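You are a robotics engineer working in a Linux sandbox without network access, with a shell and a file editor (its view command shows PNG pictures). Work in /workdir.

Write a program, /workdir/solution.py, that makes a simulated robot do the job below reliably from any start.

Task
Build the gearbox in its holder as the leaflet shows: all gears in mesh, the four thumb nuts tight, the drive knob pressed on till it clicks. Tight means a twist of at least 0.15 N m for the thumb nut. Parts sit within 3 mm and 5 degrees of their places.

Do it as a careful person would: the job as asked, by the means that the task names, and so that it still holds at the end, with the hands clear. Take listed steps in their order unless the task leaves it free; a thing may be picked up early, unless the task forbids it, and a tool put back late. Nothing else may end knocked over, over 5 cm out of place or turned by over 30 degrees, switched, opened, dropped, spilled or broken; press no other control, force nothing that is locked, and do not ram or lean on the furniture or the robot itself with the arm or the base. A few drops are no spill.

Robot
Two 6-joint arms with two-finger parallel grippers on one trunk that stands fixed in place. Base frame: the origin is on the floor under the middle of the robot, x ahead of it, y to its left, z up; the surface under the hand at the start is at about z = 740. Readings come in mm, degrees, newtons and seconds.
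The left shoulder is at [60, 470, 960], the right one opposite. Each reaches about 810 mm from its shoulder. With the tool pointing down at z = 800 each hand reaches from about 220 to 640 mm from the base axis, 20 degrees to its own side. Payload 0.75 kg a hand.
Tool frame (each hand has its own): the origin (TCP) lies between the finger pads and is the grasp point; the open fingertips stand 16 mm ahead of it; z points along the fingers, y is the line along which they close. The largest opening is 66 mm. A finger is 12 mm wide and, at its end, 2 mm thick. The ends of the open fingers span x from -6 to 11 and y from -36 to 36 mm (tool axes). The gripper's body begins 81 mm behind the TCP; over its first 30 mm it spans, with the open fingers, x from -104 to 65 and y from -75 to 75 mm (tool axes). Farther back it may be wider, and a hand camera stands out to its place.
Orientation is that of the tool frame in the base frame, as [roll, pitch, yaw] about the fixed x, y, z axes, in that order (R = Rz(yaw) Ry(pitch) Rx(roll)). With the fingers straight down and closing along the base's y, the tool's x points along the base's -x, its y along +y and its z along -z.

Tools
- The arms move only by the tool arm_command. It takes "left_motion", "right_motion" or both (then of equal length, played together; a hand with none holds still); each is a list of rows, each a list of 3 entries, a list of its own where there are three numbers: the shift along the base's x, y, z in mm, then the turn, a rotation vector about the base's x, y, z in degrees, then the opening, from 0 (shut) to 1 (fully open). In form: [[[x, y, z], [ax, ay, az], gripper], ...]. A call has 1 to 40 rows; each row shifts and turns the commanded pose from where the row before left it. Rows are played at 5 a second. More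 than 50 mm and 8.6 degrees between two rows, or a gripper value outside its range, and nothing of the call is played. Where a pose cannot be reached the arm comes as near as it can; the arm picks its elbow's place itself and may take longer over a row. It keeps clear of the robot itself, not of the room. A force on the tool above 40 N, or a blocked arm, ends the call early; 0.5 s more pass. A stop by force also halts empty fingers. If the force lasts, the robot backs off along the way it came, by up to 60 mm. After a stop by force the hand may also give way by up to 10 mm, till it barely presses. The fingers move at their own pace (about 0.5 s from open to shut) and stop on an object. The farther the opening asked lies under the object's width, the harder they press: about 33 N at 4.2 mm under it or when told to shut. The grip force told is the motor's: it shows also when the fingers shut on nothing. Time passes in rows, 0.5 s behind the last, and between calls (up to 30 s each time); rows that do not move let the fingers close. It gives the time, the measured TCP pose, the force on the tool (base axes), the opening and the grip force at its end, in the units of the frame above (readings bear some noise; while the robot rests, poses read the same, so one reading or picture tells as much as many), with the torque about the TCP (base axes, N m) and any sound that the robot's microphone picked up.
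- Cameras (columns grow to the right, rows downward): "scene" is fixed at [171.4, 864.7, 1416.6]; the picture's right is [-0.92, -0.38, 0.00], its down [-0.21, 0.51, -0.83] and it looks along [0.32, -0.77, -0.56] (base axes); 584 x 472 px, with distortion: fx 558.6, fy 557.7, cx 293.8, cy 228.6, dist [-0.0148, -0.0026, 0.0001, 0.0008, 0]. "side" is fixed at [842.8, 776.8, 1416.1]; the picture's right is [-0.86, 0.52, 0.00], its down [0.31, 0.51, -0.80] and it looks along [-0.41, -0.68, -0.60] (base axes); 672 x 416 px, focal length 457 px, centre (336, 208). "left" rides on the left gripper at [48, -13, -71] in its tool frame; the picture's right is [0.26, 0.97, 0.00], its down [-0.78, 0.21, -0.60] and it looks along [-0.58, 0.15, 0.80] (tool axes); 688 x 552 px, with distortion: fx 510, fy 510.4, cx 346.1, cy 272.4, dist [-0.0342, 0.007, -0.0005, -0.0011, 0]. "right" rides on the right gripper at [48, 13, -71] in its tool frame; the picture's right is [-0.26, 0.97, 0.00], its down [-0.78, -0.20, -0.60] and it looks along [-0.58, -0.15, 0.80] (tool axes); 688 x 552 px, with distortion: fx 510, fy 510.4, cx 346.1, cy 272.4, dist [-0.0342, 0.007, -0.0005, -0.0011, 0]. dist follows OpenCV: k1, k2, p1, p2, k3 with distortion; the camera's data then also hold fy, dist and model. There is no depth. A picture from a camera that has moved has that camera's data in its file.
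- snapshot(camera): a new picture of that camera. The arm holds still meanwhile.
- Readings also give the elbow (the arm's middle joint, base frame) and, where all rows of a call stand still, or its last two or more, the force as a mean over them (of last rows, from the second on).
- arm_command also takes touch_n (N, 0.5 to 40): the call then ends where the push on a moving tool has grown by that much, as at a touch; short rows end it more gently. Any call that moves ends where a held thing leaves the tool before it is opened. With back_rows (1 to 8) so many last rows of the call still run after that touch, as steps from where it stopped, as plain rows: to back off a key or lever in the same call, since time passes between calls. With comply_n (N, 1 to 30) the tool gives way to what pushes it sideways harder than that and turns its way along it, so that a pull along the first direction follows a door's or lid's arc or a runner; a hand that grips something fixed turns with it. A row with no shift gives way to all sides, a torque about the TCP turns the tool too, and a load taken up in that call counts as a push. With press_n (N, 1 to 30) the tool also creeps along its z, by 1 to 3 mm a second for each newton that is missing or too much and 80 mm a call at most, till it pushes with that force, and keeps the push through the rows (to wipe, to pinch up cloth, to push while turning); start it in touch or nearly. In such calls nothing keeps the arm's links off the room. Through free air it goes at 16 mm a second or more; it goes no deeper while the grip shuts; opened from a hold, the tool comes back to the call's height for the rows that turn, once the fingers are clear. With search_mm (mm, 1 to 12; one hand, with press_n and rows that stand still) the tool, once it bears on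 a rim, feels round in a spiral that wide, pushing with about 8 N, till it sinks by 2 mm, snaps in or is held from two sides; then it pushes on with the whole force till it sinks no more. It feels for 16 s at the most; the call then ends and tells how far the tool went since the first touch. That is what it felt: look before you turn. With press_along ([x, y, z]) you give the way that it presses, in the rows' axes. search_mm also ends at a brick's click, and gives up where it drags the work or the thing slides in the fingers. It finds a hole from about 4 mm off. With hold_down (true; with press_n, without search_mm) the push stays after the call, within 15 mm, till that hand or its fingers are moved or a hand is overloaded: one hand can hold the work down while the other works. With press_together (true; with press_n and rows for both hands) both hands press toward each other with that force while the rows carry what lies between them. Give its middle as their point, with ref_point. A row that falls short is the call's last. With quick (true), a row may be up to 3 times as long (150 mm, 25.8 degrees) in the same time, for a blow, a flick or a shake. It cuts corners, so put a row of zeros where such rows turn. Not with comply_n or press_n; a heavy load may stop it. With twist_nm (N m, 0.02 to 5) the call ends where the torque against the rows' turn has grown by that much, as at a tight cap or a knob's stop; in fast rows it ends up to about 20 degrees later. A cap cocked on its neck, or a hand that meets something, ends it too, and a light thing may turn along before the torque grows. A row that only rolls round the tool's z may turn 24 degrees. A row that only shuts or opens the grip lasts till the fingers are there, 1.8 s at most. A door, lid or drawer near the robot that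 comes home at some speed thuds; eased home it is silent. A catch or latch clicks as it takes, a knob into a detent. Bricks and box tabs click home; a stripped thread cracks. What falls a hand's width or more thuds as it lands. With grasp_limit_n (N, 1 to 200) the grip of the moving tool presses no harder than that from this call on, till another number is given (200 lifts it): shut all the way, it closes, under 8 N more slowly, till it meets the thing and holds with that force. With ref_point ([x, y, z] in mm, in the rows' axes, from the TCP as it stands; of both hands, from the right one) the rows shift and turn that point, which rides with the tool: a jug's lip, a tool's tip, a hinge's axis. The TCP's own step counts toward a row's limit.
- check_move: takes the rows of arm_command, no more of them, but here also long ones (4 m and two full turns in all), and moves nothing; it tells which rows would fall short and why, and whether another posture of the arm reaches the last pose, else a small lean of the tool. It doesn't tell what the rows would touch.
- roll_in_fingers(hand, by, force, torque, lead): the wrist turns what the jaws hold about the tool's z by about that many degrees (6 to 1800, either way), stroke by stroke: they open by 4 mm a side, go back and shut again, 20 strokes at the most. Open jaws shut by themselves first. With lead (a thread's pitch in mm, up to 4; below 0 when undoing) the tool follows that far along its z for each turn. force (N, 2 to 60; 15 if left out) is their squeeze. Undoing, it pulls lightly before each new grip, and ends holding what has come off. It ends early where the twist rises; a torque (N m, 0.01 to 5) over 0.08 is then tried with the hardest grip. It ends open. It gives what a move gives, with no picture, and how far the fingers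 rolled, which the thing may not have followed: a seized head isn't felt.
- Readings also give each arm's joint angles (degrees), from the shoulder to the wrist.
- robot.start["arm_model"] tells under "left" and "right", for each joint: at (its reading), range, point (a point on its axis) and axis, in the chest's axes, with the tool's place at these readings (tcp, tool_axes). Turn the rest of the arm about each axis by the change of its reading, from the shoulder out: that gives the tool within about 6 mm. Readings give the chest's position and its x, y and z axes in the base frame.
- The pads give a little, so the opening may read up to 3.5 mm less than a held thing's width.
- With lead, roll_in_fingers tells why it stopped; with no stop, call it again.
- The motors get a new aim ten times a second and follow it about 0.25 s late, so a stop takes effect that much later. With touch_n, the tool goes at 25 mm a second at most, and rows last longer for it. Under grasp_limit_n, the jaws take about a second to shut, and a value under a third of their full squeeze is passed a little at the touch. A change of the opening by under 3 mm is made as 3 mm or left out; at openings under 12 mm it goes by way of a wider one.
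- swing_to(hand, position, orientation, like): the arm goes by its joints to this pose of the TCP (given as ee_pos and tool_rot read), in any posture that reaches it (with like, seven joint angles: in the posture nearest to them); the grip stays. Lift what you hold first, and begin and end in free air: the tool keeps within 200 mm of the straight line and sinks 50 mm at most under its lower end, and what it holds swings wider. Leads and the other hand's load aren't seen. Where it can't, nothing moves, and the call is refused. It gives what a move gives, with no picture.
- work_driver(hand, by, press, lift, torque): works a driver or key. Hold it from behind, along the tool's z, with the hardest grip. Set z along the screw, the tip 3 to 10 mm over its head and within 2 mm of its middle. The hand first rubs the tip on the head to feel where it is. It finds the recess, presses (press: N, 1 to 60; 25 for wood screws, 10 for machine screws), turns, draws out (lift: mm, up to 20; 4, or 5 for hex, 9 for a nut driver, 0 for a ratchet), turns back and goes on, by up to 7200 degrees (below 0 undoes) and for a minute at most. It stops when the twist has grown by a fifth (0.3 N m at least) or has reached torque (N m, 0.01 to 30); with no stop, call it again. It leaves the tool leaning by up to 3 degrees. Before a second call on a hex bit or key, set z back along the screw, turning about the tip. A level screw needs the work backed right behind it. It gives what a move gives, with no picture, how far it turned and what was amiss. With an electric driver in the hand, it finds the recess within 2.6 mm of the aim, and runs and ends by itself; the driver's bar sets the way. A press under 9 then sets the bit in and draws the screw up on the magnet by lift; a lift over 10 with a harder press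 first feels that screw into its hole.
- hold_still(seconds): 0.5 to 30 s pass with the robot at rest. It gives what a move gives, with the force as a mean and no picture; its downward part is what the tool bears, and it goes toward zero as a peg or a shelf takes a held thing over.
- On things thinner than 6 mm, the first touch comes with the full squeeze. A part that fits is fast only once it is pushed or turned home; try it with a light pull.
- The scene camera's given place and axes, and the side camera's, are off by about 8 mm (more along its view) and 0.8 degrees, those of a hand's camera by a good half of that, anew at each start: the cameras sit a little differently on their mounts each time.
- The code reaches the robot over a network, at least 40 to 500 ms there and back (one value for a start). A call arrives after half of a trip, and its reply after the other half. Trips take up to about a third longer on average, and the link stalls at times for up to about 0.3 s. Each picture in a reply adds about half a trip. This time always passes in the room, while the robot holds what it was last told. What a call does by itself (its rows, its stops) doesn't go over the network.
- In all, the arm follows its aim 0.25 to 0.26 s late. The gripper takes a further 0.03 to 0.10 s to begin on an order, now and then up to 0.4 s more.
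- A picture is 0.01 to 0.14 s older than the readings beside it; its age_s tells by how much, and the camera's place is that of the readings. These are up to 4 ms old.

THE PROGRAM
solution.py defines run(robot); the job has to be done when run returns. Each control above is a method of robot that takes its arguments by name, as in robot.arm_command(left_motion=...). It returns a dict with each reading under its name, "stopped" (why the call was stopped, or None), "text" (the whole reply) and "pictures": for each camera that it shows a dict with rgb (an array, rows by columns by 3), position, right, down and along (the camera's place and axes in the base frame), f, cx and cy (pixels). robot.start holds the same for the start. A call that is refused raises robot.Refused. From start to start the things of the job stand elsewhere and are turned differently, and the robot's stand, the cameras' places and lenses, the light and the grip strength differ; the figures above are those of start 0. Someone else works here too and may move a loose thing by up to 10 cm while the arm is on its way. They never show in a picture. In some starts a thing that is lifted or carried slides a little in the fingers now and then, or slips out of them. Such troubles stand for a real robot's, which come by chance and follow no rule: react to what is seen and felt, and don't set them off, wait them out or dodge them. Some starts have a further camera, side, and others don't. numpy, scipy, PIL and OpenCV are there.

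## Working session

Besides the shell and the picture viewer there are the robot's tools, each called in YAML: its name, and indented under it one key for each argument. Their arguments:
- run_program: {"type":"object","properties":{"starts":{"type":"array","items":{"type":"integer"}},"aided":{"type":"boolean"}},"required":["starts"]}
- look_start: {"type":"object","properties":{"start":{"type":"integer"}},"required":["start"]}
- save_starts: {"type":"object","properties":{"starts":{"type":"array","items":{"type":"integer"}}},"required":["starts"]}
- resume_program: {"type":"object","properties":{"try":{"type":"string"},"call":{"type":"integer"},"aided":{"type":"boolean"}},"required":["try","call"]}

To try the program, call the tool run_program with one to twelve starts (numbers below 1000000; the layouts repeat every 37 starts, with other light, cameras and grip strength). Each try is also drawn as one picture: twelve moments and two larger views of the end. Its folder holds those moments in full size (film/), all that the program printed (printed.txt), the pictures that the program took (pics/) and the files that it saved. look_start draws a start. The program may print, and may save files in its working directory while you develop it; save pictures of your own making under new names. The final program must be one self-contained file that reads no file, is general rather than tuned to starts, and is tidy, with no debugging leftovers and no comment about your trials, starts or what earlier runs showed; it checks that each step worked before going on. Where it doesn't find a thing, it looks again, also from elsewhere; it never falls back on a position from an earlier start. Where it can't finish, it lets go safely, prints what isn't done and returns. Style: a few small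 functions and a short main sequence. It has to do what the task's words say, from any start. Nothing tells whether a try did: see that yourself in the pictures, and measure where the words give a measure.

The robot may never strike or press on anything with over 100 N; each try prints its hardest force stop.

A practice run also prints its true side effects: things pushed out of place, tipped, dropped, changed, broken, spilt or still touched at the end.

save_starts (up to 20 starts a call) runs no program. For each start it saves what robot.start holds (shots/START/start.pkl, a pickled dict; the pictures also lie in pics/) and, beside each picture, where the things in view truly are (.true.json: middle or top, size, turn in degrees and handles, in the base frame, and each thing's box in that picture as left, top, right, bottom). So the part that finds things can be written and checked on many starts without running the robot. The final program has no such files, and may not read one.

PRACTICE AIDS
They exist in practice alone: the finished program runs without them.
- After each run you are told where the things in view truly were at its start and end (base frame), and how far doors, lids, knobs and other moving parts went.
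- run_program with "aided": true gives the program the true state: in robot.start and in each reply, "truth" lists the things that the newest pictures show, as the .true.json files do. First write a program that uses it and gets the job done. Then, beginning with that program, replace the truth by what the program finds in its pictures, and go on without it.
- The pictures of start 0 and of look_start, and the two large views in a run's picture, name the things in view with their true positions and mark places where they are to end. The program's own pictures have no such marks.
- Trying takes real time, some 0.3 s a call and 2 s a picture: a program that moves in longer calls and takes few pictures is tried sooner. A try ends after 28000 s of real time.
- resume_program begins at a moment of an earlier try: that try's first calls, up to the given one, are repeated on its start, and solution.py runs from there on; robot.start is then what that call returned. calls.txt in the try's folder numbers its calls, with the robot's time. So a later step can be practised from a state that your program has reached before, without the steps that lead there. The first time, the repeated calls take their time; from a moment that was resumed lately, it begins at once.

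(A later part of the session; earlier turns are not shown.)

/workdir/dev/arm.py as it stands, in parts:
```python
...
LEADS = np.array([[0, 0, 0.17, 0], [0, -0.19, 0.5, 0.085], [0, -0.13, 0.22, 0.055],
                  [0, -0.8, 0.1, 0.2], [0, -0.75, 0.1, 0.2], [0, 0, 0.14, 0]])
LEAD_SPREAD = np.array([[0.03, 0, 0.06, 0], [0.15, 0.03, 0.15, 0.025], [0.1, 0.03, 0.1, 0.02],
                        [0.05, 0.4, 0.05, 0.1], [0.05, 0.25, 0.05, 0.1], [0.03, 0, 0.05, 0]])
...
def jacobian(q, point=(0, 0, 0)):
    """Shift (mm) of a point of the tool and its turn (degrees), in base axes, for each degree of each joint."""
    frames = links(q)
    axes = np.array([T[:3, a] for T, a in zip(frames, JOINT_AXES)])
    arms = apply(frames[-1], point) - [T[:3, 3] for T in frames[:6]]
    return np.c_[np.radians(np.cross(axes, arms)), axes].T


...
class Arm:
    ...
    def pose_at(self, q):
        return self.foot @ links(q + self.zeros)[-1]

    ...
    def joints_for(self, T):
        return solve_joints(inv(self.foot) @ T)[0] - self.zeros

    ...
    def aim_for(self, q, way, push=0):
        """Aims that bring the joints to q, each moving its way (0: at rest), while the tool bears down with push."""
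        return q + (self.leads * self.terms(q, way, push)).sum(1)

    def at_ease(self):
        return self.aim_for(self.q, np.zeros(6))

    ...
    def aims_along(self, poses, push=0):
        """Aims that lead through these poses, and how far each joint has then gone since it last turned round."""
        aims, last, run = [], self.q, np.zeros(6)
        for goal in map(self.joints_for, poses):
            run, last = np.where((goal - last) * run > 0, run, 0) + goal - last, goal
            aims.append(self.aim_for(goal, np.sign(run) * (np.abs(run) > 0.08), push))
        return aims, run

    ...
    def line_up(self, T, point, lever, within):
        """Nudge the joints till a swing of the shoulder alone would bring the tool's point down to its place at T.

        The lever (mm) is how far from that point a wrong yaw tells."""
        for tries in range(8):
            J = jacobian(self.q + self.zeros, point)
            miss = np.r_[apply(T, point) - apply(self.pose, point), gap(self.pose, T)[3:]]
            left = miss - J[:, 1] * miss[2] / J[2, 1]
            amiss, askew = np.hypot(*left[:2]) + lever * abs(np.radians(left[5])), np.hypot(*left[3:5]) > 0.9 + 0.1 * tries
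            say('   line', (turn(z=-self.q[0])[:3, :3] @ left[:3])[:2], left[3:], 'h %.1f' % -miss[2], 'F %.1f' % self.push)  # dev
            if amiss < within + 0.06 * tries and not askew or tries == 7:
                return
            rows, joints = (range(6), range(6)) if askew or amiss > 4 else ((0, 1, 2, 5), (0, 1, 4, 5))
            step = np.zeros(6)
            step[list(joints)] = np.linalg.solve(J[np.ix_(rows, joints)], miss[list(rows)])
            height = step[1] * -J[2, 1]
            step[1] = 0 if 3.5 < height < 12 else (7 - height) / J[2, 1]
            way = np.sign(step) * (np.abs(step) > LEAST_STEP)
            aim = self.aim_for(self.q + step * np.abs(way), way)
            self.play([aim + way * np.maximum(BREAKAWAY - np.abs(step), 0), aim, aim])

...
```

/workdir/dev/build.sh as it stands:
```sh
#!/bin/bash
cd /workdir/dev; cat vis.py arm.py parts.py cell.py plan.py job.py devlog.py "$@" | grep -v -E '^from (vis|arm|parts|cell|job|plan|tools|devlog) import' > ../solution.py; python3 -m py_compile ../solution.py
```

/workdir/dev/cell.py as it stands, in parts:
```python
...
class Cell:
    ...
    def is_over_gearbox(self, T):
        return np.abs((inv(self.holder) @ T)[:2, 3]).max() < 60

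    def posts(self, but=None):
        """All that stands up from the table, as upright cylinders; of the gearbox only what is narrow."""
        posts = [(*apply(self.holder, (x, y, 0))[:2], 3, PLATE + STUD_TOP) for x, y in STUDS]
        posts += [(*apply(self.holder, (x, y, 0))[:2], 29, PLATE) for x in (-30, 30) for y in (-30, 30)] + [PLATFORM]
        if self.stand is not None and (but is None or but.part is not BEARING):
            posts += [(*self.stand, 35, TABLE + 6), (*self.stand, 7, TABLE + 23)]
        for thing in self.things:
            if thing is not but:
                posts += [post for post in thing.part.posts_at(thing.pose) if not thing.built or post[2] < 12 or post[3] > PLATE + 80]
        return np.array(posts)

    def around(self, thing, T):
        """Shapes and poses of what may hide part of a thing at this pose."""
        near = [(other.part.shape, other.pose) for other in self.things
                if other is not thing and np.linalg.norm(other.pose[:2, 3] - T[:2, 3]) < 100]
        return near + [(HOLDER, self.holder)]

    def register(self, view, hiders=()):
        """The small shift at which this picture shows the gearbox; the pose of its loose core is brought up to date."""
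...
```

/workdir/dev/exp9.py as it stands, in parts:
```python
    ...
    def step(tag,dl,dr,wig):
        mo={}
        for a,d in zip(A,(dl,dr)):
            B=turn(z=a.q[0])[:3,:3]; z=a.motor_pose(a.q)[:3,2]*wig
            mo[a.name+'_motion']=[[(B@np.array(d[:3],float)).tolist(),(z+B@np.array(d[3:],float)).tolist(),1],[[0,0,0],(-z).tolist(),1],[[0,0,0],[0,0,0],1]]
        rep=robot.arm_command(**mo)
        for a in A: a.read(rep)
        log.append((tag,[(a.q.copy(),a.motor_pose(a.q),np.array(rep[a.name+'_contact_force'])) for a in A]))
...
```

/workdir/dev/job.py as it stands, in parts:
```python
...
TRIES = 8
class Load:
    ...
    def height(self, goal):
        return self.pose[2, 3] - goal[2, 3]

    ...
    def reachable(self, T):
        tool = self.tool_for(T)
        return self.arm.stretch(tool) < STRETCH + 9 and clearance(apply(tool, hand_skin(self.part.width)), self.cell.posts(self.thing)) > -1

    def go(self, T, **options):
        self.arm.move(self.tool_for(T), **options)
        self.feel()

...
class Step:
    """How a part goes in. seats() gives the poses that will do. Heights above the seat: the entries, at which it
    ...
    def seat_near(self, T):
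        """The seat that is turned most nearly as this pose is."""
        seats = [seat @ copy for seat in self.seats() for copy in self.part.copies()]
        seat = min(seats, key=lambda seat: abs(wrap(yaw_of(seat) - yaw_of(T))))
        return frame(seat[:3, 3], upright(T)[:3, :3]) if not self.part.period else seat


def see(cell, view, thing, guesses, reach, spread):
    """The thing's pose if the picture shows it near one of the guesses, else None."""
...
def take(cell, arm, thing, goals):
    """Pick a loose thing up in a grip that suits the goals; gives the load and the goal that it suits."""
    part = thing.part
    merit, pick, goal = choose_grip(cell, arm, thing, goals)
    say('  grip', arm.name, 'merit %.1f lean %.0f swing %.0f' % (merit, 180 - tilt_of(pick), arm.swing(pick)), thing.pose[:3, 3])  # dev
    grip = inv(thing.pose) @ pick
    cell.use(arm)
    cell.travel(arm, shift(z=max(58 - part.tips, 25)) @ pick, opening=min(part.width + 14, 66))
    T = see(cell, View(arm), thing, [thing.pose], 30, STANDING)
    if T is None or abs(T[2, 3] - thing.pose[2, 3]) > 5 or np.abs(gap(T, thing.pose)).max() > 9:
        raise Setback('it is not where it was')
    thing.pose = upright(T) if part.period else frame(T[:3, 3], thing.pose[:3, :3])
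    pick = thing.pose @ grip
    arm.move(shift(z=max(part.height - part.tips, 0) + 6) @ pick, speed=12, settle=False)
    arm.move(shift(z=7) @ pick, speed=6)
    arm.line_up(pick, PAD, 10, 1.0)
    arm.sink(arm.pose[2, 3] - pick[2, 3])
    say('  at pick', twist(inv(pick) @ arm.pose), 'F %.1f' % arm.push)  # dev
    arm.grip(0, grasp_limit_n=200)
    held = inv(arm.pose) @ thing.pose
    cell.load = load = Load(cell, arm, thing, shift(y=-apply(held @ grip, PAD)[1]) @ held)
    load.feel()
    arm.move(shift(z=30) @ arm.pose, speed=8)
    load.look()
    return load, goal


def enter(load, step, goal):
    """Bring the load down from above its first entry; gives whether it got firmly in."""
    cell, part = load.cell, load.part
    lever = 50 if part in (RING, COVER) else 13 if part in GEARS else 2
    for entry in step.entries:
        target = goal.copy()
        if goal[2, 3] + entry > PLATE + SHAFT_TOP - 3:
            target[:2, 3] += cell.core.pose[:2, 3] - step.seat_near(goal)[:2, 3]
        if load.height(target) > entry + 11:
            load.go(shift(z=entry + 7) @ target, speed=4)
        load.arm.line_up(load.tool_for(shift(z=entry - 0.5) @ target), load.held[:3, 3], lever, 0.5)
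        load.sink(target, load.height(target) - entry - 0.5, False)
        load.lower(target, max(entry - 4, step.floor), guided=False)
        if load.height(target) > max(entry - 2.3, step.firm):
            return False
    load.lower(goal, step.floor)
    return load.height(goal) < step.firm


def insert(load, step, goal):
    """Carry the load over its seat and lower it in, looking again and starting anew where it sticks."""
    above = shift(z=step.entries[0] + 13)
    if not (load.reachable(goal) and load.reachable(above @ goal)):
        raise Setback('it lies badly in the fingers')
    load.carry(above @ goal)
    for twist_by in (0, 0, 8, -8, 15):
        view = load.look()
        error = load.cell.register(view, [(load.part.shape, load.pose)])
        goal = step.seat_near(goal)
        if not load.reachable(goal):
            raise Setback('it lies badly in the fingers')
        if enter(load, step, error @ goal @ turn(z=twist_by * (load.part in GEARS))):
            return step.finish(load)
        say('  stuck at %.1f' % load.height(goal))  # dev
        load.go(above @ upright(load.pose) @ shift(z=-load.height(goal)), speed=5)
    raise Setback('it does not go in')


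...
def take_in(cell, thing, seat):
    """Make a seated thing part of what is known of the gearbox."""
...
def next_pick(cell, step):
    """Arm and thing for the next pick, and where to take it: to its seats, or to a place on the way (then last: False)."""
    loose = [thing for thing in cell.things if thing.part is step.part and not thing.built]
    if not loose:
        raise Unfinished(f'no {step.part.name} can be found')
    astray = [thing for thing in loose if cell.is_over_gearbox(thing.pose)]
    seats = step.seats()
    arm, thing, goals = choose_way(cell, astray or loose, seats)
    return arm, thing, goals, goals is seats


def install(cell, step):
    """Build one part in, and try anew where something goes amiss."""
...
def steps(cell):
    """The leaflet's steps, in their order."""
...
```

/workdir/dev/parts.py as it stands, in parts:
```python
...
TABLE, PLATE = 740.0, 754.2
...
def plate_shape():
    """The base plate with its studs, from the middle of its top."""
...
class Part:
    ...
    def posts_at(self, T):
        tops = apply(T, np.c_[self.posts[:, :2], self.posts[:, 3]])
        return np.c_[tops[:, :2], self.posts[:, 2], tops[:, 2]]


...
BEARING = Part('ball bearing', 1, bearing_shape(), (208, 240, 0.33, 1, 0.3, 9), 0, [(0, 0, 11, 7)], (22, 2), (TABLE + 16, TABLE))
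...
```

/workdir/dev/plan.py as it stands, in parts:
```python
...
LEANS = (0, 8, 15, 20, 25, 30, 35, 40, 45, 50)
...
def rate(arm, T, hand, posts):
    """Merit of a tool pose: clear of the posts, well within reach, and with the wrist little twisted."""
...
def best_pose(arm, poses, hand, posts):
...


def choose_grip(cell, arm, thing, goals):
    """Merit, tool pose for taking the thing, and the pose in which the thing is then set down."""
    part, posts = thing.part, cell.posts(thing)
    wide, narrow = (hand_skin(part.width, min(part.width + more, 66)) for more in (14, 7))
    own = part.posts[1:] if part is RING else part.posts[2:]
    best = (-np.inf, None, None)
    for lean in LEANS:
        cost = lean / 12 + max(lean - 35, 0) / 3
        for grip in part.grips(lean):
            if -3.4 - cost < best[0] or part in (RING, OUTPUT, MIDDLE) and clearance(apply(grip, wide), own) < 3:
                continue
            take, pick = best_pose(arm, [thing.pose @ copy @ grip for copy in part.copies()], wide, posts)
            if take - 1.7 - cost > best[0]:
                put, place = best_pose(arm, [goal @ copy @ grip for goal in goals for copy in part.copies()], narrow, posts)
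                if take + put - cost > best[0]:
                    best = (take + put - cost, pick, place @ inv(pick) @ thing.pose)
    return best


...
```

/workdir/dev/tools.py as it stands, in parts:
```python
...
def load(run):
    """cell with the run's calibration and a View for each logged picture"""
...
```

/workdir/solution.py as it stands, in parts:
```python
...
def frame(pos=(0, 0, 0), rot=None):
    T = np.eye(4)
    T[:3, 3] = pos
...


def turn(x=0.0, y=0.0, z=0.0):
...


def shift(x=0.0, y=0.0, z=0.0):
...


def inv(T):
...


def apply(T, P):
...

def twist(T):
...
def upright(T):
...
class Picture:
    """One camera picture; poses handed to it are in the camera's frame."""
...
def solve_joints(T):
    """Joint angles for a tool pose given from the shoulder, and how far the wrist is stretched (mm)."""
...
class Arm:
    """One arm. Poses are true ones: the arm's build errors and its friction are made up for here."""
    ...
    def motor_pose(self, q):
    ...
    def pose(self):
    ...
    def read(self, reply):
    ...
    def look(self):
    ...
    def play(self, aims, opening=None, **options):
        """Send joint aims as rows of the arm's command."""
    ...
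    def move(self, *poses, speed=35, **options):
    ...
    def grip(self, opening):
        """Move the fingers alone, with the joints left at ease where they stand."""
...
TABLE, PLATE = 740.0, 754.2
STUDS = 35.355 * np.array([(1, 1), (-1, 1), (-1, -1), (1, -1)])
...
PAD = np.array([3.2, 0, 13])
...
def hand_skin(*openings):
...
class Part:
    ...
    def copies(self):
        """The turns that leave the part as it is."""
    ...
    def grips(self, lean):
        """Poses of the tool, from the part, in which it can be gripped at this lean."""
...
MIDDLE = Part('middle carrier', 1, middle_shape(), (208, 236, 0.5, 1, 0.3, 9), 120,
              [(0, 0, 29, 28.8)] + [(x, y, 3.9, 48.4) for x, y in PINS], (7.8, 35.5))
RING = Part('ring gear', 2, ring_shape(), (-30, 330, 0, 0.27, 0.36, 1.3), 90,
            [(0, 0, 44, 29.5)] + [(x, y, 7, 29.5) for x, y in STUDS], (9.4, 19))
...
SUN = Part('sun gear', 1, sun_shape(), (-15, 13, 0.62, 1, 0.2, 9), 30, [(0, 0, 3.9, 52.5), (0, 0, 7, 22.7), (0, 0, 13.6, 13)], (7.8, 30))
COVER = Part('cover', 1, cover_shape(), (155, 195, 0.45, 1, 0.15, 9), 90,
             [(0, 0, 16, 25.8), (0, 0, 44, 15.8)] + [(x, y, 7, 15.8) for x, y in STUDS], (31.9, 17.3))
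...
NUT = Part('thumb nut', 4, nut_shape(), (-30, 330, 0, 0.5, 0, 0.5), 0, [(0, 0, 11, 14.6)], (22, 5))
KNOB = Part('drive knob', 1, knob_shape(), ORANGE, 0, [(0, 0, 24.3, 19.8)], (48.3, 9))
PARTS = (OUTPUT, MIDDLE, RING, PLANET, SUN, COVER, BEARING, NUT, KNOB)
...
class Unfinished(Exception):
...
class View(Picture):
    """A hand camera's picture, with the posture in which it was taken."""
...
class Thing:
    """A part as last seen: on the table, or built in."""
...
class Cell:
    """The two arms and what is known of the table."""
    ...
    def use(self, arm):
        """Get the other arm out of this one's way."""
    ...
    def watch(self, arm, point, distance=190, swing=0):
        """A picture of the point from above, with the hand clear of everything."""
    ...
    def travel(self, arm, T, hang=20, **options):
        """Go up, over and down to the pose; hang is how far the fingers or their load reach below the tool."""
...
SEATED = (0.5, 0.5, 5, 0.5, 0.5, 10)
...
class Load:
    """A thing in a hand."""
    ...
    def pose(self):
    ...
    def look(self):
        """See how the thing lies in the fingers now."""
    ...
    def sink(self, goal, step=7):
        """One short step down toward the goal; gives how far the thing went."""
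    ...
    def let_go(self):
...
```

```bash
cd /workdir/dev; python3 - <<'E'
p=open('plan.py').read()
p=p.replace('''def choose_grip(''','''def best_stroke(arm, poses, hand, posts):
    """Merit and poses of the best clockwise stroke, given tool poses 10 degrees apart all round a nut."""
    merits = np.array([rate(arm, T, hand, posts) for T in poses])
    strokes = [np.arange(k, k - n, -1) for k in range(len(poses)) for n in range(7, 24, 2)]
    merit, stroke = max(((merits[stroke].min() + len(stroke) / 3 - 4.5, stroke) for stroke in strokes), key=lambda pair: pair[0])
    return min(merit, -1.7), [poses[k] for k in stroke]


def choose_grip(''')
p=p.replace('''                put, place = best_pose(arm, [goal @ copy @ grip for goal in goals for copy in part.copies()], narrow, posts)
''','''                places = [goal @ copy @ grip for goal in goals for copy in part.copies()]
                if part is NUT and cell.is_over_gearbox(goals[0]):
                    put, (place, *_) = best_stroke(arm, places, narrow, posts)
                else:
                    put, place = best_pose(arm, places, narrow, posts)
''')
open('plan.py','w').write(p)
E
cat > devlog.py <<'E'
import pickle, time, os
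LOG, TAG, CALLS, TRACE, SETBACKS = [], [''], [0], [], [0, 6]
_look = Arm.look
def _logged(self):
    d = _look(self)
    LOG.append(dict(tag=TAG[0], cam=self.name, pic={**d, 'rgb': cv2.imencode('.jpg', np.ascontiguousarray(d['rgb']), [1, 97, cv2.IMWRITE_JPEG_SAMPLING_FACTOR, cv2.IMWRITE_JPEG_SAMPLING_FACTOR_444])[1]}, q=self.q.copy(), width=self.width, time=self.reply.get('time'), call=CALLS[0]))
    print(f'  [pic {len(LOG) - 1} call {CALLS[0]} t {self.reply["time"]:.0f}]')
    return d
Arm.look = _logged
np.set_printoptions(suppress=True, precision=2, linewidth=170)
class Counted:
    def __init__(self, robot): self._r = robot
    def __getattr__(self, k):
        v = getattr(self._r, k)
        if k in ('start', 'Refused'): return v
        def call(*a, **kw):
            CALLS[0] += 1
            r = v(*a, **kw)
            if k != 'snapshot':
                TRACE.append((CALLS[0], k, kw, {a: b for a, b in r.items() if a not in ('pictures', 'truth', 'text')}))
                odd = [l for l in r['text'].split('\n') if not l.startswith(('time', 'left', 'right', 'chest'))]
                if odd: print('  !!', CALLS[0], odd, [a for a in r if not a.startswith(('time', 'left', 'right', 'chest', 'text', 'stopped'))])
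            return r
        return call
def budget(c):
    SETBACKS[0] += 1; mark(c, 'setback %d' % SETBACKS[0])
    if SETBACKS[0] > SETBACKS[1]: raise Unfinished('dev budget')
def state(c):
    return pickle.dumps(dict(holder=c.holder, stand=c.stand, busy=c.busy, things=[(t.part.name, t.pose, t.built) for t in c.things], calls=CALLS[0],
        arms=[{k: v for k, v in a.__dict__.items() if k != 'robot'} for a in c.arms], load=c.load and (c.load.arm.name, c.things.index(c.load.thing), c.load.held)))
MARKS = {}
def mark(c, name):
    MARKS[name] = state(c); print(f'== {name}: call {CALLS[0]} t {max(a.reply["time"] for a in c.arms):.0f} cpu {time.process_time():.0f} real {time.time() - T0:.0f}', flush=True)
    pickle.dump(MARKS, open('marks.pkl', 'wb'))
T0 = time.time()
def restore(robot, run, name):
    s = pickle.loads(pickle.load(open(f'/workdir/runs/{run}/marks.pkl', 'rb'))[name])
    c = Cell.__new__(Cell); c.holder, c.stand, c.sightings, c.things, c.arms = s['holder'], s['stand'], [], [], []
    c.busy, c.casing, c.core, c.load = s.get('busy'), plate_shape(), None, None
    for n, T, b in s['things']: c.things.append(Thing(next(p for p in PARTS if p.name == n), T))
    for t, (n, T, b) in sorted(zip(c.things, s['things']), key=lambda p: p[0].pose[2, 3] + 3 * (p[0].part in (SUN, MIDDLE))):
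        if b:
            t.built = True
            take_in(c, t, c.holder @ shift(z=30 * round((T[2, 3] - PLATE) / 30)) if t.part in (RING, COVER) else T)
    for d in s['arms']:
        a = Arm.__new__(Arm); a.__dict__.update(d); a.robot = robot; c.arms.append(a)
        if 'leads' not in d:
            a.leads, a.doubts = LEADS.copy(), np.array([np.diag(spread ** 2) for spread in LEAD_SPREAD])
            a.read(robot.start if robot and a.name + '_ee_pos' in robot.start else a.reply); a.aim, a.anchored = a.at_ease(), False
    if s.get('load'): c.load = Load(c, c.arms[s['load'][0] == 'right'], c.things[s['load'][1]], s['load'][2])
    CALLS[0] = s['calls']
    return c
def dump(c, **more):
    log = [{**l, 'fits': [(sh.__dict__, T) for sh, T in l.get('fits', [])]} for l in LOG]
    pickle.dump(dict(log=log, trace=TRACE, holder=c.holder, cal={a.name: a.errors for a in c.arms}, leads={a.name: a.leads for a in c.arms}, **more), open('log.pkl', 'wb'))
def say(*a): print(*a, flush=True)
E
cat > exp16.py <<'E'
def turn_nut(arm, axis, by, down):
    start = arm.pose
    poses = [shift(*axis) @ turn(z=-by * t) @ shift(*-axis) @ shift(z=-down * (0.5 + t / 2)) @ start for t in np.linspace(0, 1, int(by / 7.5) + 2)[1:]]
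    aims = arm.aims_along(poses)[0]
    arm.play(aims + aims[-1:])
    tz = arm.moment @ arm.pose[:3, 2] / arm.pose[2, 2]
    say('  turned %d' % by, twist(inv(poses[-1]) @ arm.pose), 'z %.1f' % (apply(arm.pose, PAD)[2] - PLATE), 'w', arm.width, arm.reply[arm.name + '_grip_force'], arm.reply[arm.name + '_contact_force'], arm.moment, 'tz %.2f' % tz, 't', arm.reply['time'])
    return tz

def start_thread(load):
    arm, centre = load.arm, load.pose[:3, 3]
    hand, posts = hand_skin(22, 29), load.cell.posts(load.thing)
    by = next((a - 10 for a in range(10, 231, 10) if rate(arm, shift(*centre) @ turn(z=-a) @ shift(*-centre) @ arm.pose, hand, posts) < -20), 230)
    say('  foot', load.pose[2, 3] - PLATE)
    turn_nut(arm, centre, by, 2)
    say('  foot', load.pose[2, 3] - PLATE)
    load.look()
    say('  foot', load.pose[2, 3] - PLATE)
    load.let_go()

def tighten(c, nut, S, rounds, force):
    hand, posts = hand_skin(22, 36), c.posts(nut)
    axis = S[:3, 3]
    (merit, poses), lean, arm = max(((best_stroke(arm, [shift(*axis[:2], PLATE + 78) @ copy @ NUT.grips(lean)[0] for copy in NUT.copies()], hand, posts), lean, arm) for arm in c.arms for lean in LEANS), key=lambda w: w[0][0] - w[1] / 12)
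    say('  strokes', arm.name, merit, lean, len(poses)); c.use(arm)
    lift = lambda: shift(z=nut.pose[2, 3] - PLATE - 78)
    c.travel(arm, shift(z=20) @ lift() @ poses[0], opening=36); arm.move(lift() @ poses[0], speed=5)
    tight = 0
    for k in range(rounds):
        if k < 4 or k % 2 == 0 or tight:
            T = see(c, View(arm), nut, [nut.pose], 12, SEATED)
            if T is None: say('nut lost'); return
            nut.pose = upright(T); say('  nut at', twist(inv(S) @ T))
        if tight >= 2: break
        say('  before', twist(inv(lift() @ poses[0]) @ arm.pose))
        arm.grip(0, grasp_limit_n=force + 8 * tight)
        tight += turn_nut(arm, axis, 10 * len(poses) - 10, 1) > 0.15
        arm.grip(36)
        aims = arm.aims_along([lift() @ T for T in poses[::-1][1:]])[0]
        arm.play(aims + aims[-1:])
    arm.move(shift(z=30) @ arm.pose, speed=10, settle=False)

def press_knob(load):
    arm = load.arm
    for push in (6, 12, 18, 24, 29):
        arm.sink(2, push=push); say('  press', push, twist(inv(load.cell.holder) @ load.pose), arm.reply[arm.name + '_contact_force'], arm.width)
    arm.play(2 * [arm.at_ease()]); say('  ease', twist(inv(load.cell.holder) @ load.pose), arm.push)
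    load.look()
    load.let_go()

def run(robot):
    robot = Counted(robot); c = restore(robot, '017_start12', 'cover 1'); H = c.holder
    global TRIES; TRIES = 3
    try:
        c.register(c.watch(c.arms[c.busy == 'right'], apply(H, (0, 0, 90))))
        try: install(c, steps(c)[-1])
        except Unfinished as e: say(e)
        for k, rounds in ((1, 14), (3, 9)):
            try:
                S = H @ shift(*STUDS[k], 82)
                n = install(c, Step(NUT, lambda: [S], [2.3], 1.2, -1, start_thread))
                tighten(c, n, S, rounds, 15); mark(c, 'tight %d' % k)
            except (Unfinished, Setback) as e: say(e)
        c.register(c.watch(c.arms[0], apply(H, (0, 0, 90))))
        install(c, Step(KNOB, lambda: [shift(*c.core.pose[:2, 3], PLATE + 87)], [12.7], 10.5, 0, press_knob))
    finally: dump(c)
E
cat > mock.py <<'E'
import sys
exec(open('../solution.py').read())
import os; os.chdir('/tmp')
class Fake:
    class Refused(Exception): pass
    def __init__(s):
        s.start=pickle.load(open('/workdir/shots/0/start.pkl','rb')); s.r=dict(s.start); s.t=0; s.A={n:Arm(s,n) for n in('left','right')}
        s.cmd={n:a.motor_pose(a.aim) for n,a in s.A.items()}
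    def follow(s,n):
        a=s.A[n]; aim=solve_joints(inv(shift(*a.shoulder))@s.cmd[n])[0]
        for _ in range(2):
            mid=aim-(a.aim_for(a.q,np.zeros(6))-a.q); band=a.aim_for(a.q,np.ones(6))-a.at_ease(); a.q=np.clip(a.q,mid-band,mid+band)
        T=a.motor_pose(a.q); q=a.q*a.signs
        s.r.update({n+'_ee_pos':T[:3,3].tolist(),n+'_tool_rot':Rotation.from_matrix(T[:3,:3]).as_euler('xyz',degrees=True).tolist(),n+'_joint angles':[q[0],q[1],0,*q[2:]]})
    def out(s): s.t+=.7; return {**s.r,'time':s.t,'stopped':None,'text':'time'}
    def swing_to(s,hand,position,orientation,like):
        s.cmd[hand]=frame(position,Rotation.from_euler('xyz',orientation,degrees=True).as_matrix()); s.follow(hand); return s.out()
    def arm_command(s,left_motion=None,right_motion=None,**o):
        n='left' if left_motion else 'right'; rows=left_motion or right_motion; assert len(rows)<=40
        for p,r,g in rows:
            assert np.linalg.norm(p)<=50*(1+2*o.get('quick',0)) and np.linalg.norm(r)<=8.6*(1+2*o.get('quick',0))
            s.cmd[n]=frame(s.cmd[n][:3,3]+p,(turn(*r)@s.cmd[n])[:3,:3]); s.follow(n); s.t+=.2; s.r[n+'_width']=max(g*66,40)
        return s.out()
    def snapshot(s,camera):
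        a=s.A[camera]; C=a.motor_pose(a.q)@a.given_mount
        return {'pictures':{camera:{**s.start['pictures'][camera],'position':C[:3,3],'right':C[:3,0],'down':C[:3,1],'along':C[:3,2]}}}
Picture.fit=lambda s,shape,T,*a,**k:(T,.9,np.eye(6))
View.match=lambda s,shape,G,*a:(G[0],.9,1)
_r=restore
def restore(robot,run,name):
    c=_r(robot,run,name)
    for a in c.arms: a.read(robot.start); a.aim=a.at_ease(); a.anchored=False
    return c
if len(sys.argv)>1:
    R=Counted(Fake()); c=restore(R,sys.argv[1],'survey')
    for s in steps(c): install(c,s)
else: run(Fake())
E
./build.sh exp16.py && time python3 mock.py > /tmp/m.txt; grep -v -E 'move|pic ' /tmp/m.txt | head -90 | cut -c1-200; tail -5 /tmp/m.txt
```

```text
  casing [-0.  0. -0. -0. -0.  0.] share 0.90
  core [-0.  0. -0.  0.  0.  0.] [-1.05  1.7  47.65  0.    0.   -4.89] share 0.90
no way was found to take the ball bearing to its place
  grip left merit -5.1 lean 0 swing -2 [317.49  60.75 740.17]
  see thumb nut [0. 0. 0. 0. 0. 0.] share 0.90 seen 1.00
   line [2.47 0.26] [-0.64 -0.41  0.06] h 7.3 F -0.3
   line [-0.31 -1.85] [-0.01 -0.02 -0.19] h 7.2 F -0.3
   line [-0.29  0.22] [-0.01 -0.02  0.05] h 7.3 F -0.3
  at pick [-0.24 -0.23 -0.03  0.01  0.02  0.05] F -0.3
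  in hand [-0. -0.  0.  0. -0. -0.] share 0.90 0 width 40
  in hand [ 0. -0.  0.  0. -0.  0.] share 0.90 0 width 40
  casing [0. 0. 0. 0. 0. 0.] share 0.90
  core [0. 0. 0. 0. 0. 0.] [-1.05  1.7  47.65 -0.    0.   -4.89] share 0.90
   line [1.49 0.  ] [-0.46 -0.62  0.02] h 7.5 F -0.3
   line [-0.84  0.02] [-0.09 -0.14  0.02] h 7.5 F -0.3
   line [0.68 0.01] [-0.33 -0.45  0.02] h 7.5 F -0.3
   line [-0.83  0.02] [-0.1  -0.14  0.02] h 7.5 F -0.3
   line [0.68 0.01] [-0.33 -0.45  0.02] h 7.5 F -0.3
   sink 6.5 [ 0.52  0.14  2.79  0.11 -0.45 -0.02] F -0.3  
   sink 3.8 [ 1.34  0.33 -1.01  0.2  -0.84 -0.02] F -0.3  
  foot 80.99408559382812
  turned 230 [ 0.03  0.05  0.03 -0.02  0.    0.01] z 87.3 w 40 0.1 [0.0, 0.6, -0.3] [-0.01  0.01 -0.02] tz -0.02 t 40.80000000000005
  foot 78.96686855334713
  in hand [-0.  0.  0.  0. -0.  0.] share 0.90 0 width 40
  foot 78.96415999640203
  see thumb nut [0. 0. 0. 0. 0. 0.] share 0.90 seen 1.00
  casing [-0. -0.  0.  0.  0.  0.] share 0.90
  core [ 0. -0.  0.  0.  0.  0.] [-1.05  1.7  47.65  0.   -0.   -4.89] share 0.90
== thumb nut 1: call 574 t 49 cpu 8 real 8
  strokes left -3.668081246104622 0 23
  see thumb nut [0. 0. 0. 0. 0. 0.] share 0.90 seen 1.00
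  nut at [   0.      0.      0.     -0.     -0.   -100.02]
  before [ 0.01 -0.    0.04 -0.01 -0.01  0.  ]
  turned 220 [-0.21  0.11  0.   -0.01 -0.01  0.04] z 89.3 w 40 0.1 [0.0, 0.6, -0.3] [-0.01  0.01 -0.02] tz -0.02 t 63.900000000000325
  see thumb nut [0. 0. 0. 0. 0. 0.] share 0.90 seen 1.00
  nut at [   0.      0.      0.     -0.     -0.   -100.02]
  before [-0.15 -0.06  0.01 -0.   -0.01 -0.02]
  turned 220 [-0.24  0.13  0.   -0.01 -0.01  0.04] z 89.3 w 40 0.1 [0.0, 0.6, -0.3] [-0.01  0.01 -0.02] tz -0.02 t 83.40000000000056
  see thumb nut [0. 0. 0. 0. 0. 0.] share 0.90 seen 1.00
  nut at [   0.      0.      0.     -0.     -0.   -100.02]
  before [-0.15 -0.06  0.01 -0.   -0.01 -0.02]
  turned 220 [-0.24  0.13  0.   -0.01 -0.01  0.04] z 89.3 w 40 0.1 [0.0, 0.6, -0.3] [-0.01  0.01 -0.02] tz -0.02 t 102.9000000000008
  see thumb nut [0. 0. 0. 0. 0. 0.] share 0.90 seen 1.00
  nut at [   0.      0.      0.     -0.     -0.   -100.02]
  before [-0.15 -0.06  0.01 -0.   -0.01 -0.02]
  turned 220 [-0.24  0.13  0.   -0.01 -0.01  0.04] z 89.3 w 40 0.1 [0.0, 0.6, -0.3] [-0.01  0.01 -0.02] tz -0.02 t 122.40000000000104
  see thumb nut [0. 0. 0. 0. 0. 0.] share 0.90 seen 1.00
  nut at [   0.      0.      0.     -0.     -0.   -100.02]
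  before [-0.15 -0.06  0.01 -0.   -0.01 -0.02]
  turned 220 [-0.24  0.13  0.   -0.01 -0.01  0.04] z 89.3 w 40 0.1 [0.0, 0.6, -0.3] [-0.01  0.01 -0.02] tz -0.02 t 141.90000000000043
  before [-0.14 -0.07  0.01  0.01  0.   -0.  ]
  turned 220 [-0.24  0.13  0.   -0.01 -0.01  0.04] z 89.3 w 40 0.1 [0.0, 0.6, -0.3] [-0.01  0.01 -0.02] tz -0.02 t 161.39999999999947
  see thumb nut [0. 0. 0. 0. 0. 0.] share 0.90 seen 1.00
  nut at [   0.      0.      0.     -0.     -0.   -100.02]
  before [-0.15 -0.06  0.01 -0.   -0.01 -0.02]
  turned 220 [-0.24  0.13  0.   -0.01 -0.01  0.04] z 89.3 w 40 0.1 [0.0, 0.6, -0.3] [-0.01  0.01 -0.02] tz -0.02 t 180.8999999999985
  before [-0.14 -0.07  0.01  0.01  0.   -0.  ]
  turned 220 [-0.24  0.13  0.   -0.01 -0.01  0.04] z 89.3 w 40 0.1 [0.0, 0.6, -0.3] [-0.01  0.01 -0.02] tz -0.02 t 200.39999999999753
  see thumb nut [0. 0. 0. 0. 0. 0.] share 0.90 seen 1.00
  nut at [   0.      0.      0.     -0.     -0.   -100.02]
  before [-0.15 -0.06  0.01 -0.   -0.01 -0.02]
  turned 220 [-0.24  0.13  0.   -0.01 -0.01  0.04] z 89.3 w 40 0.1 [0.0, 0.6, -0.3] [-0.01  0.01 -0.02] tz -0.02 t 219.89999999999657
  before [-0.14 -0.07  0.01  0.01  0.   -0.  ]
  turned 220 [-0.24  0.13  0.   -0.01 -0.01  0.04] z 89.3 w 40 0.1 [0.0, 0.6, -0.3] [-0.01  0.01 -0.02] tz -0.02 t 239.3999999999956
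  see thumb nut [0. 0. 0. 0. 0. 0.] share 0.90 seen 1.00
  nut at [   0.      0.      0.     -0.     -0.   -100.02]
  before [-0.15 -0.06  0.01 -0.   -0.01 -0.02]
  turned 220 [-0.24  0.13  0.   -0.01 -0.01  0.04] z 89.3 w 40 0.1 [0.0, 0.6, -0.3] [-0.01  0.01 -0.02] tz -0.02 t 258.89999999999463
  before [-0.14 -0.07  0.01  0.01  0.   -0.  ]
  turned 220 [-0.24  0.13  0.   -0.01 -0.01  0.04] z 89.3 w 40 0.1 [0.0, 0.6, -0.3] [-0.01  0.01 -0.02] tz -0.02 t 278.39999999999367
  see thumb nut [0. 0. 0. 0. 0. 0.] share 0.90 seen 1.00
  nut at [   0.      0.      0.     -0.     -0.   -100.02]
  before [-0.15 -0.06  0.01 -0.   -0.01 -0.02]
  turned 220 [-0.24  0.13  0.   -0.01 -0.01  0.04] z 89.3 w 40 0.1 [0.0, 0.6, -0.3] [-0.01  0.01 -0.02] tz -0.02 t 297.8999999999927
  before [-0.14 -0.07  0.01  0.01  0.   -0.  ]
  turned 220 [-0.24  0.13  0.   -0.01 -0.01  0.04] z 89.3 w 40 0.1 [0.0, 0.6, -0.3] [-0.01  0.01 -0.02] tz -0.02 t 317.39999999999173
== tight 1: call 656 t 331 cpu 10 real 9
  grip left merit -9.6 lean 35 swing -5 [416.96 -49.39 740.  ]
  see thumb nut [0. 0. 0. 0. 0. 0.] share 0.90 seen 1.00
   line [2.22 0.14] [-0.5  -0.37  0.03] h 6.9 F -0.3
   line [-0.01  2.3 ] [0.06 0.14 0.15] h 8.9 F -0.3
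   line [-0.08 -0.5 ] [ 0.06  0.14 -0.11] h 8.8 F -0.3
  at pick [ 0.09  0.45 -0.03 -0.14 -0.12 -0.03] F -0.3
  in hand [ 0. -0.  0. -0.  0. -0.] share 0.90 0 width 40
  in hand [ 0. -0.  0. -0.  0.  0.] share 0.90 0 width 40
  casing [ 0.  0.  0. -0. -0. -0.] share 0.90
  core [0. 0. 0. 0. 0. 0.] [-1.05  1.7  47.65 -0.    0.   -4.89] share 0.90
   line [ 1.29 -0.02] [-0.47 -0.46  0.  ] h 7.5 F -0.3
   line [-0.75 -2.03] [-0.01 -0.15  0.11] h 8.2 F -0.3
   line [0.85 0.03] [-0.38 -0.4   0.06] h 7.6 F -0.3
  [pic 86 call 896 t 677]
   move [ 0.   -0.01  0.03 -0.1  -0.04 -0.12] [ 1. -1.  1.  0.  1.  0.] [ 0.04 -0.02 -0.09] F 0.0
  [pic 87 call 898 t 679]
   move [ 0.   -0.   -0.01 -0.1  -0.01 -0.11] [ 1. -1.  1.  0. -1.  0.] [ 0.04 -0.02  0.04] F 0.0
  [pic 88 call 900 t 681]Traceback (most recent call last):
  File "/workdir/dev/mock.py", line 37, in <module>
    else: run(Fake())
          ~~~^^^^^^^^
  File "<string>", line 1557, in run
  File "<string>", line 1370, in install
  File "<string>", line 1360, in next_pick
Unfinished: no drive knob can be found

real	0m14.064s
user	0m13.781s
sys	0m0.405s
```

```bash
cd /workdir/dev; grep -v -E 'move|pic |turned|before|nut at|see thumb' /tmp/m.txt | tail -32 | cut -c1-200
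```

```text
  core [-0.  0.  0.  0.  0.  0.] [-1.05  1.7  47.65 -0.   -0.   -4.89] share 0.90
== thumb nut 2: call 685 t 376 cpu 11 real 10
  strokes left -5.322963551436502 35 9
== tight 3: call 731 t 467 cpu 12 real 11
  casing [ 0.  0.  0.  0. -0. -0.] share 0.90
  core [0. 0. 0. 0. 0. 0.] [-1.05  1.7  47.65 -0.   -0.   -4.89] share 0.90
  grip right merit -15.5 lean 50 swing 15 [618.65 -71.34 739.89]
  see drive knob [0. 0. 0. 0. 0. 0.] share 0.90 seen 1.00
   line [ 1.98 -0.15] [ 0.31 -0.53  0.  ] h 7.1 F 0.0
   line [0.05 0.01] [1.19 0.94 0.09] h 8.2 F 0.0
   line [-0.97 -0.13] [-0.11  0.06  0.02] h 12.6 F 0.0
  at pick [-0.55 -0.15  0.62 -0.   -0.12  0.06] F 0.0
  in hand [-0.  0. -0. -0. -0.  0.] share 0.90 0 width 40
  in hand [-0.  0.  0.  0.  0.  0.] share 0.90 0 width 40
  casing [0. 0. 0. 0. 0. 0.] share 0.90
  core [0. 0. 0. 0. 0. 0.] [-1.05  1.7  47.65  0.    0.   -4.89] share 0.90
   line [ 0.94 -0.07] [ 0.47 -0.39 -0.01] h 7.8 F 0.0
   line [-0.58 -0.13] [ 0.08 -0.07 -0.03] h 9.6 F 0.0
   line [ 1.15 -0.06] [ 0.53 -0.43 -0.01] h 7.5 F 0.0
   line [-0.37 -0.12] [ 0.13 -0.11 -0.03] h 9.3 F 0.0
   sink 8.3 [ 0.15  0.39 12.81 -0.1   0.08  0.03] F 0.0  
   sink 4.1 [-0.25 -0.09  8.46 -0.36  0.3   0.03] F 0.0  
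   sink 6.0 [-0.04  0.33  3.07  0.04 -0.03  0.07] F 0.0 g 
   sink 3.1 [ 0.21  0.64  1.38  0.11 -0.09  0.07] F 0.0 g 
   sink 2.5 [ 0.11  0.5   0.27  0.04 -0.04  0.06] F 0.0 g 
  press 6 [-2.87 -0.22 77.28 -0.94  0.77 -0.23] [-0.3, 0.2, 0.0] 40
  press 12 [-7.33 -5.8  58.27 -3.    2.44 -0.27] [-0.3, 0.2, 0.0] 40
  press 18 [-16.2  -16.81  23.49  -6.59   5.36  -0.31] [-0.3, 0.2, 0.0] 40
  press 24 [-30.91 -34.97 -26.65 -11.65   9.47  -0.37] [-0.3, 0.2, 0.0] 40
  press 29 [-51.59 -60.38 -85.02 -17.61  14.3   -0.42] [-0.3, 0.2, 0.0] 40
  ease [-51.59 -60.38 -85.02 -17.61  14.3   -0.42] 0.0
  in hand [-0.  0.  0. -0.  0.  0.] share 0.90 0 width 40
```

```bash
cd /workdir/dev; python3 - <<'E'
a=open('arm.py').read()
a=a.replace('''        The lever (mm) is how far from that point a wrong yaw tells."""
''','''        The lever (mm) is how far from that point a wrong yaw tells."""
        q = self.joints_for(T)
        q[1] += 7 / jacobian(q, point)[2, 1]
        if apply(self.pose, point)[2] - apply(T, point)[2] > 11:
            self.move(self.pose_at(q), speed=5)
''')
open('arm.py','w').write(a)
j=open('job.py').read()
j=j.replace('''        if load.height(target) > entry + 11:
            load.go(shift(z=entry + 7) @ target, speed=4)
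''','')
j=j.replace('''    arm.move(shift(z=max(part.height - part.tips, 0) + 6) @ pick, speed=12, settle=False)
    arm.move(shift(z=7) @ pick, speed=6)
''','''    arm.move(shift(z=part.height - part.tips + 12) @ pick, speed=12, settle=False)
''')
j=j.replace('''    seats = step.seats()
    arm, thing''','''    seats = [shift(z=step.floor) @ seat for seat in step.seats()]
    arm, thing''')
j=j.replace('''    above = shift(z=step.entries[0] + 13)
    if not (load.reachable(goal) and''','''    above, low, goal = shift(z=step.entries[0] + 13), shift(z=step.floor), step.seat_near(goal)
    if not (load.reachable(low @ goal) and''').replace("if not load.reachable(goal):","if not load.reachable(low @ goal):")
open('job.py','w').write(j)
c=open('cell.py').read()
old=c[c.index("        if self.stand is not None and (but is None"):c.index("    def around")]
new='''        bearing = but is not None and but.part is BEARING
        if self.stand is not None and not bearing:
            posts += [(*self.stand, 35, TABLE + 6), (*self.stand, 7, TABLE + 23)]
        for thing in self.things:
            if thing is not but:
                posts += [post for post in thing.part.posts_at(thing.pose)
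                          if not thing.built or post[2] < 12 or post[3] > PLATE + 80 and not bearing]
        return np.array(posts)

'''
c=c.replace(old,new)
open('cell.py','w').write(c)
E
./build.sh exp16.py && time python3 mock.py > /tmp/m.txt; grep -v -E 'move|pic ' /tmp/m.txt | head -50 | cut -c1-200; time python3 mock.py 017_start6 > /tmp/m2.txt;  grep -E '==|grip|:' /tmp/m2.txt | cut -c1-150
```

```text
  casing [-0.  0. -0. -0. -0.  0.] share 0.90
  core [-0.  0. -0.  0.  0.  0.] [-1.05  1.7  47.65  0.    0.   -4.89] share 0.90
  grip right merit -3.4 lean 0 swing 3 [ 467.87 -241.52  755.95]
  see ball bearing [0. 0. 0. 0. 0. 0.] share 0.90 seen 1.00
   line [-0.02 -0.16] [ 0.01 -0.02 -0.01] h 7.1 F 0.0
  at pick [ 0.02  0.16 -0.01 -0.    0.03 -0.01] F 0.0
  in hand [-0.  0.  0. -0. -0.  0.] share 0.90 0 width 40
   sink 6.0 [ 0.2   0.25  6.42  0.   -0.02  0.01] F 0.0 g 
   sink 6.0 [ 0.28  0.31  0.86  0.01 -0.03  0.01] F 0.0 g 
   sink 2.5 [ 0.27  0.31 -1.19  0.01 -0.03  0.01] F 0.0 g 
  grip left merit -6.6 lean 15 swing 1 [321.08   0.41 740.  ]
  see ball bearing [0. 0. 0. 0. 0. 0.] share 0.90 seen 1.00
   line [-0.23  0.33] [0.04 0.01 0.05] h 7.1 F -0.3
  at pick [-0.15 -0.35  0.03  0.02 -0.04  0.04] F -0.3
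  in hand [ 0. -0.  0.  0.  0. -0.] share 0.90 0 width 40
  in hand [ 0.  0. -0.  0.  0. -0.] share 0.90 0 width 40
  casing [0. 0. 0. 0. 0. 0.] share 0.90
  core [0. 0. 0. 0. 0. 0.] [-1.05  1.7  47.65  0.   -0.   -4.89] share 0.90
   line [-0.04  0.01] [ 0.01 -0.    0.01] h 6.9 F -0.3
   sink 5.9 [ 0.04 -0.15 21.19 -0.09 -0.03 -0.01] F -0.3  
   sink 4.5 [-0.29  0.59 16.69  0.3   0.14 -0.01] F -0.3  
   line [ 4.37 -0.76] [-0.78 -1.09  0.01] h 10.4 F -0.3
   line [0.5  1.49] [-0.05 -0.01  0.07] h 8.7 F -0.3
   line [-1.05 -1.2 ] [ 0.16  0.29 -0.23] h 9.1 F -0.3
   line [1.   1.42] [-0.12 -0.12  0.08] h 8.6 F -0.3
   line [-1.06 -1.3 ] [ 0.16  0.29 -0.24] h 9.1 F -0.3
   line [1.   1.33] [-0.12 -0.12  0.07] h 8.6 F -0.3
   line [-1.07 -1.39] [ 0.16  0.29 -0.25] h 9.1 F -0.3
   line [1.   1.24] [-0.12 -0.12  0.06] h 8.6 F -0.3
   sink 7.6 [-1.5   0.3   7.3   0.08  0.   -0.06] F -0.3  
   sink 2.5 [-1.71  0.76  4.79  0.3   0.1  -0.06] F -0.3  
  see ball bearing [0. 0. 0. 0. 0. 0.] share 0.90 seen 1.00
  casing [0. 0. 0. 0. 0. 0.] share 0.90
  core [0. 0. 0. 0. 0. 0.] [-1.05  1.7  47.65  0.   -0.   -4.89] share 0.90
== ball bearing 1: call 594 t 76 cpu 2 real 2
  grip left merit -5.1 lean 0 swing -2 [317.49  60.75 740.17]
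  see thumb nut [0. 0. 0. 0. 0. 0.] share 0.90 seen 1.00
   line [-0.12  0.27] [0.03 0.01 0.06] h 7.0 F -0.3
  at pick [-0.07 -0.28 -0.04  0.01 -0.03  0.06] F -0.3
  in hand [-0. -0.  0. -0.  0. -0.] share 0.90 0 width 40
  in hand [ 0.  0. -0. -0. -0.  0.] share 0.90 0 width 40
  casing [-0.  0. -0. -0. -0. -0.] share 0.90
  core [-0.  0. -0.  0.  0.  0.] [-1.05  1.7  47.65  0.    0.   -4.89] share 0.90
   line [-0.1  -0.18] [-0.03  0.04  0.03] h 7.1 F -0.3
   sink 6.1 [-0.2  -0.22  2.79 -0.07  0.1  -0.03] F -0.3  
   sink 3.8 [ 0.62 -0.03 -1.    0.02 -0.29 -0.03] F -0.3  
  foot 80.99616484063267
  turned 230 [-0.    0.02  0.03 -0.01 -0.    0.01] z 87.3 w 40 0.1 [0.0, 0.6, -0.3] [-0.01  0.01 -0.02] tz -0.02 t 105.20000000000071
  foot 78.96135752079567
  in hand [ 0. -0. -0.  0. -0. -0.] share 0.90 0 width 40
  grip left merit -8.9 lean 25 swing 16 [394.53 129.94 739.63]
== output carrier 1: call 108 t 30 cpu 4 real 3
  grip left merit -3.4 lean 0 swing 4 [431.33 259.65 739.1 ]
  grip right merit -10.9 lean 35 swing -2 [366.5  149.12 740.  ]
== ring gear 1: call 160 t 111 cpu 6 real 6
  grip right merit -16.1 lean 35 swing -19 [ 571.17 -277.29  739.96]
== planet gear 1: call 183 t 145 cpu 44 real 44
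  grip left merit -10.7 lean 25 swing -2 [382.09 -15.9  740.  ]
== planet gear 2: call 208 t 184 cpu 47 real 46
  grip right merit -10.8 lean 25 swing -14 [324.72 -19.84 740.  ]
== planet gear 3: call 233 t 223 cpu 49 real 48
  grip right merit -7.4 lean 20 swing 9 [ 559.08 -131.37  740.19]
== middle carrier 1: call 254 t 251 cpu 50 real 50
  grip left merit -10.5 lean 35 swing 26 [634.53 306.96 739.46]
== ring gear 2: call 284 t 298 cpu 51 real 50
  grip right merit -11.7 lean 35 swing -10 [ 643.51 -143.16  739.82]
== planet gear 4: call 308 t 336 cpu 52 real 51
  grip right merit -10.8 lean 25 swing -20 [ 411.22 -326.18  740.07]
== planet gear 5: call 331 t 368 cpu 53 real 52
  grip right merit -11.4 lean 30 swing -35 [ 338.79 -346.36  739.84]
== planet gear 6: call 353 t 399 cpu 54 real 53
  grip left merit -6.7 lean 30 swing -1 [541.57 188.55 739.83]
== sun gear 1: call 375 t 433 cpu 55 real 54
  grip right merit -6.9 lean 30 swing 12 [ 616.67 -370.86  739.57]
== cover 1: call 402 t 474 cpu 55 real 55
  grip right merit -7.8 lean 30 swing 25 [ 392.74 -234.66  755.95]
== ball bearing 1: call 423 t 502 cpu 56 real 55Traceback (most recent call last):
  File "/workdir/dev/mock.py", line 37, in <module>
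    else: run(Fake())
          ~~~^^^^^^^^
  File "<string>", line 1560, in run
  File "<string>", line 1373, in install
  File "<string>", line 1363, in next_pick
Unfinished: no drive knob can be found

real	0m8.342s
user	0m8.303s
sys	0m0.325s

real	0m55.956s
user	0m55.566s
sys	0m0.483s
```

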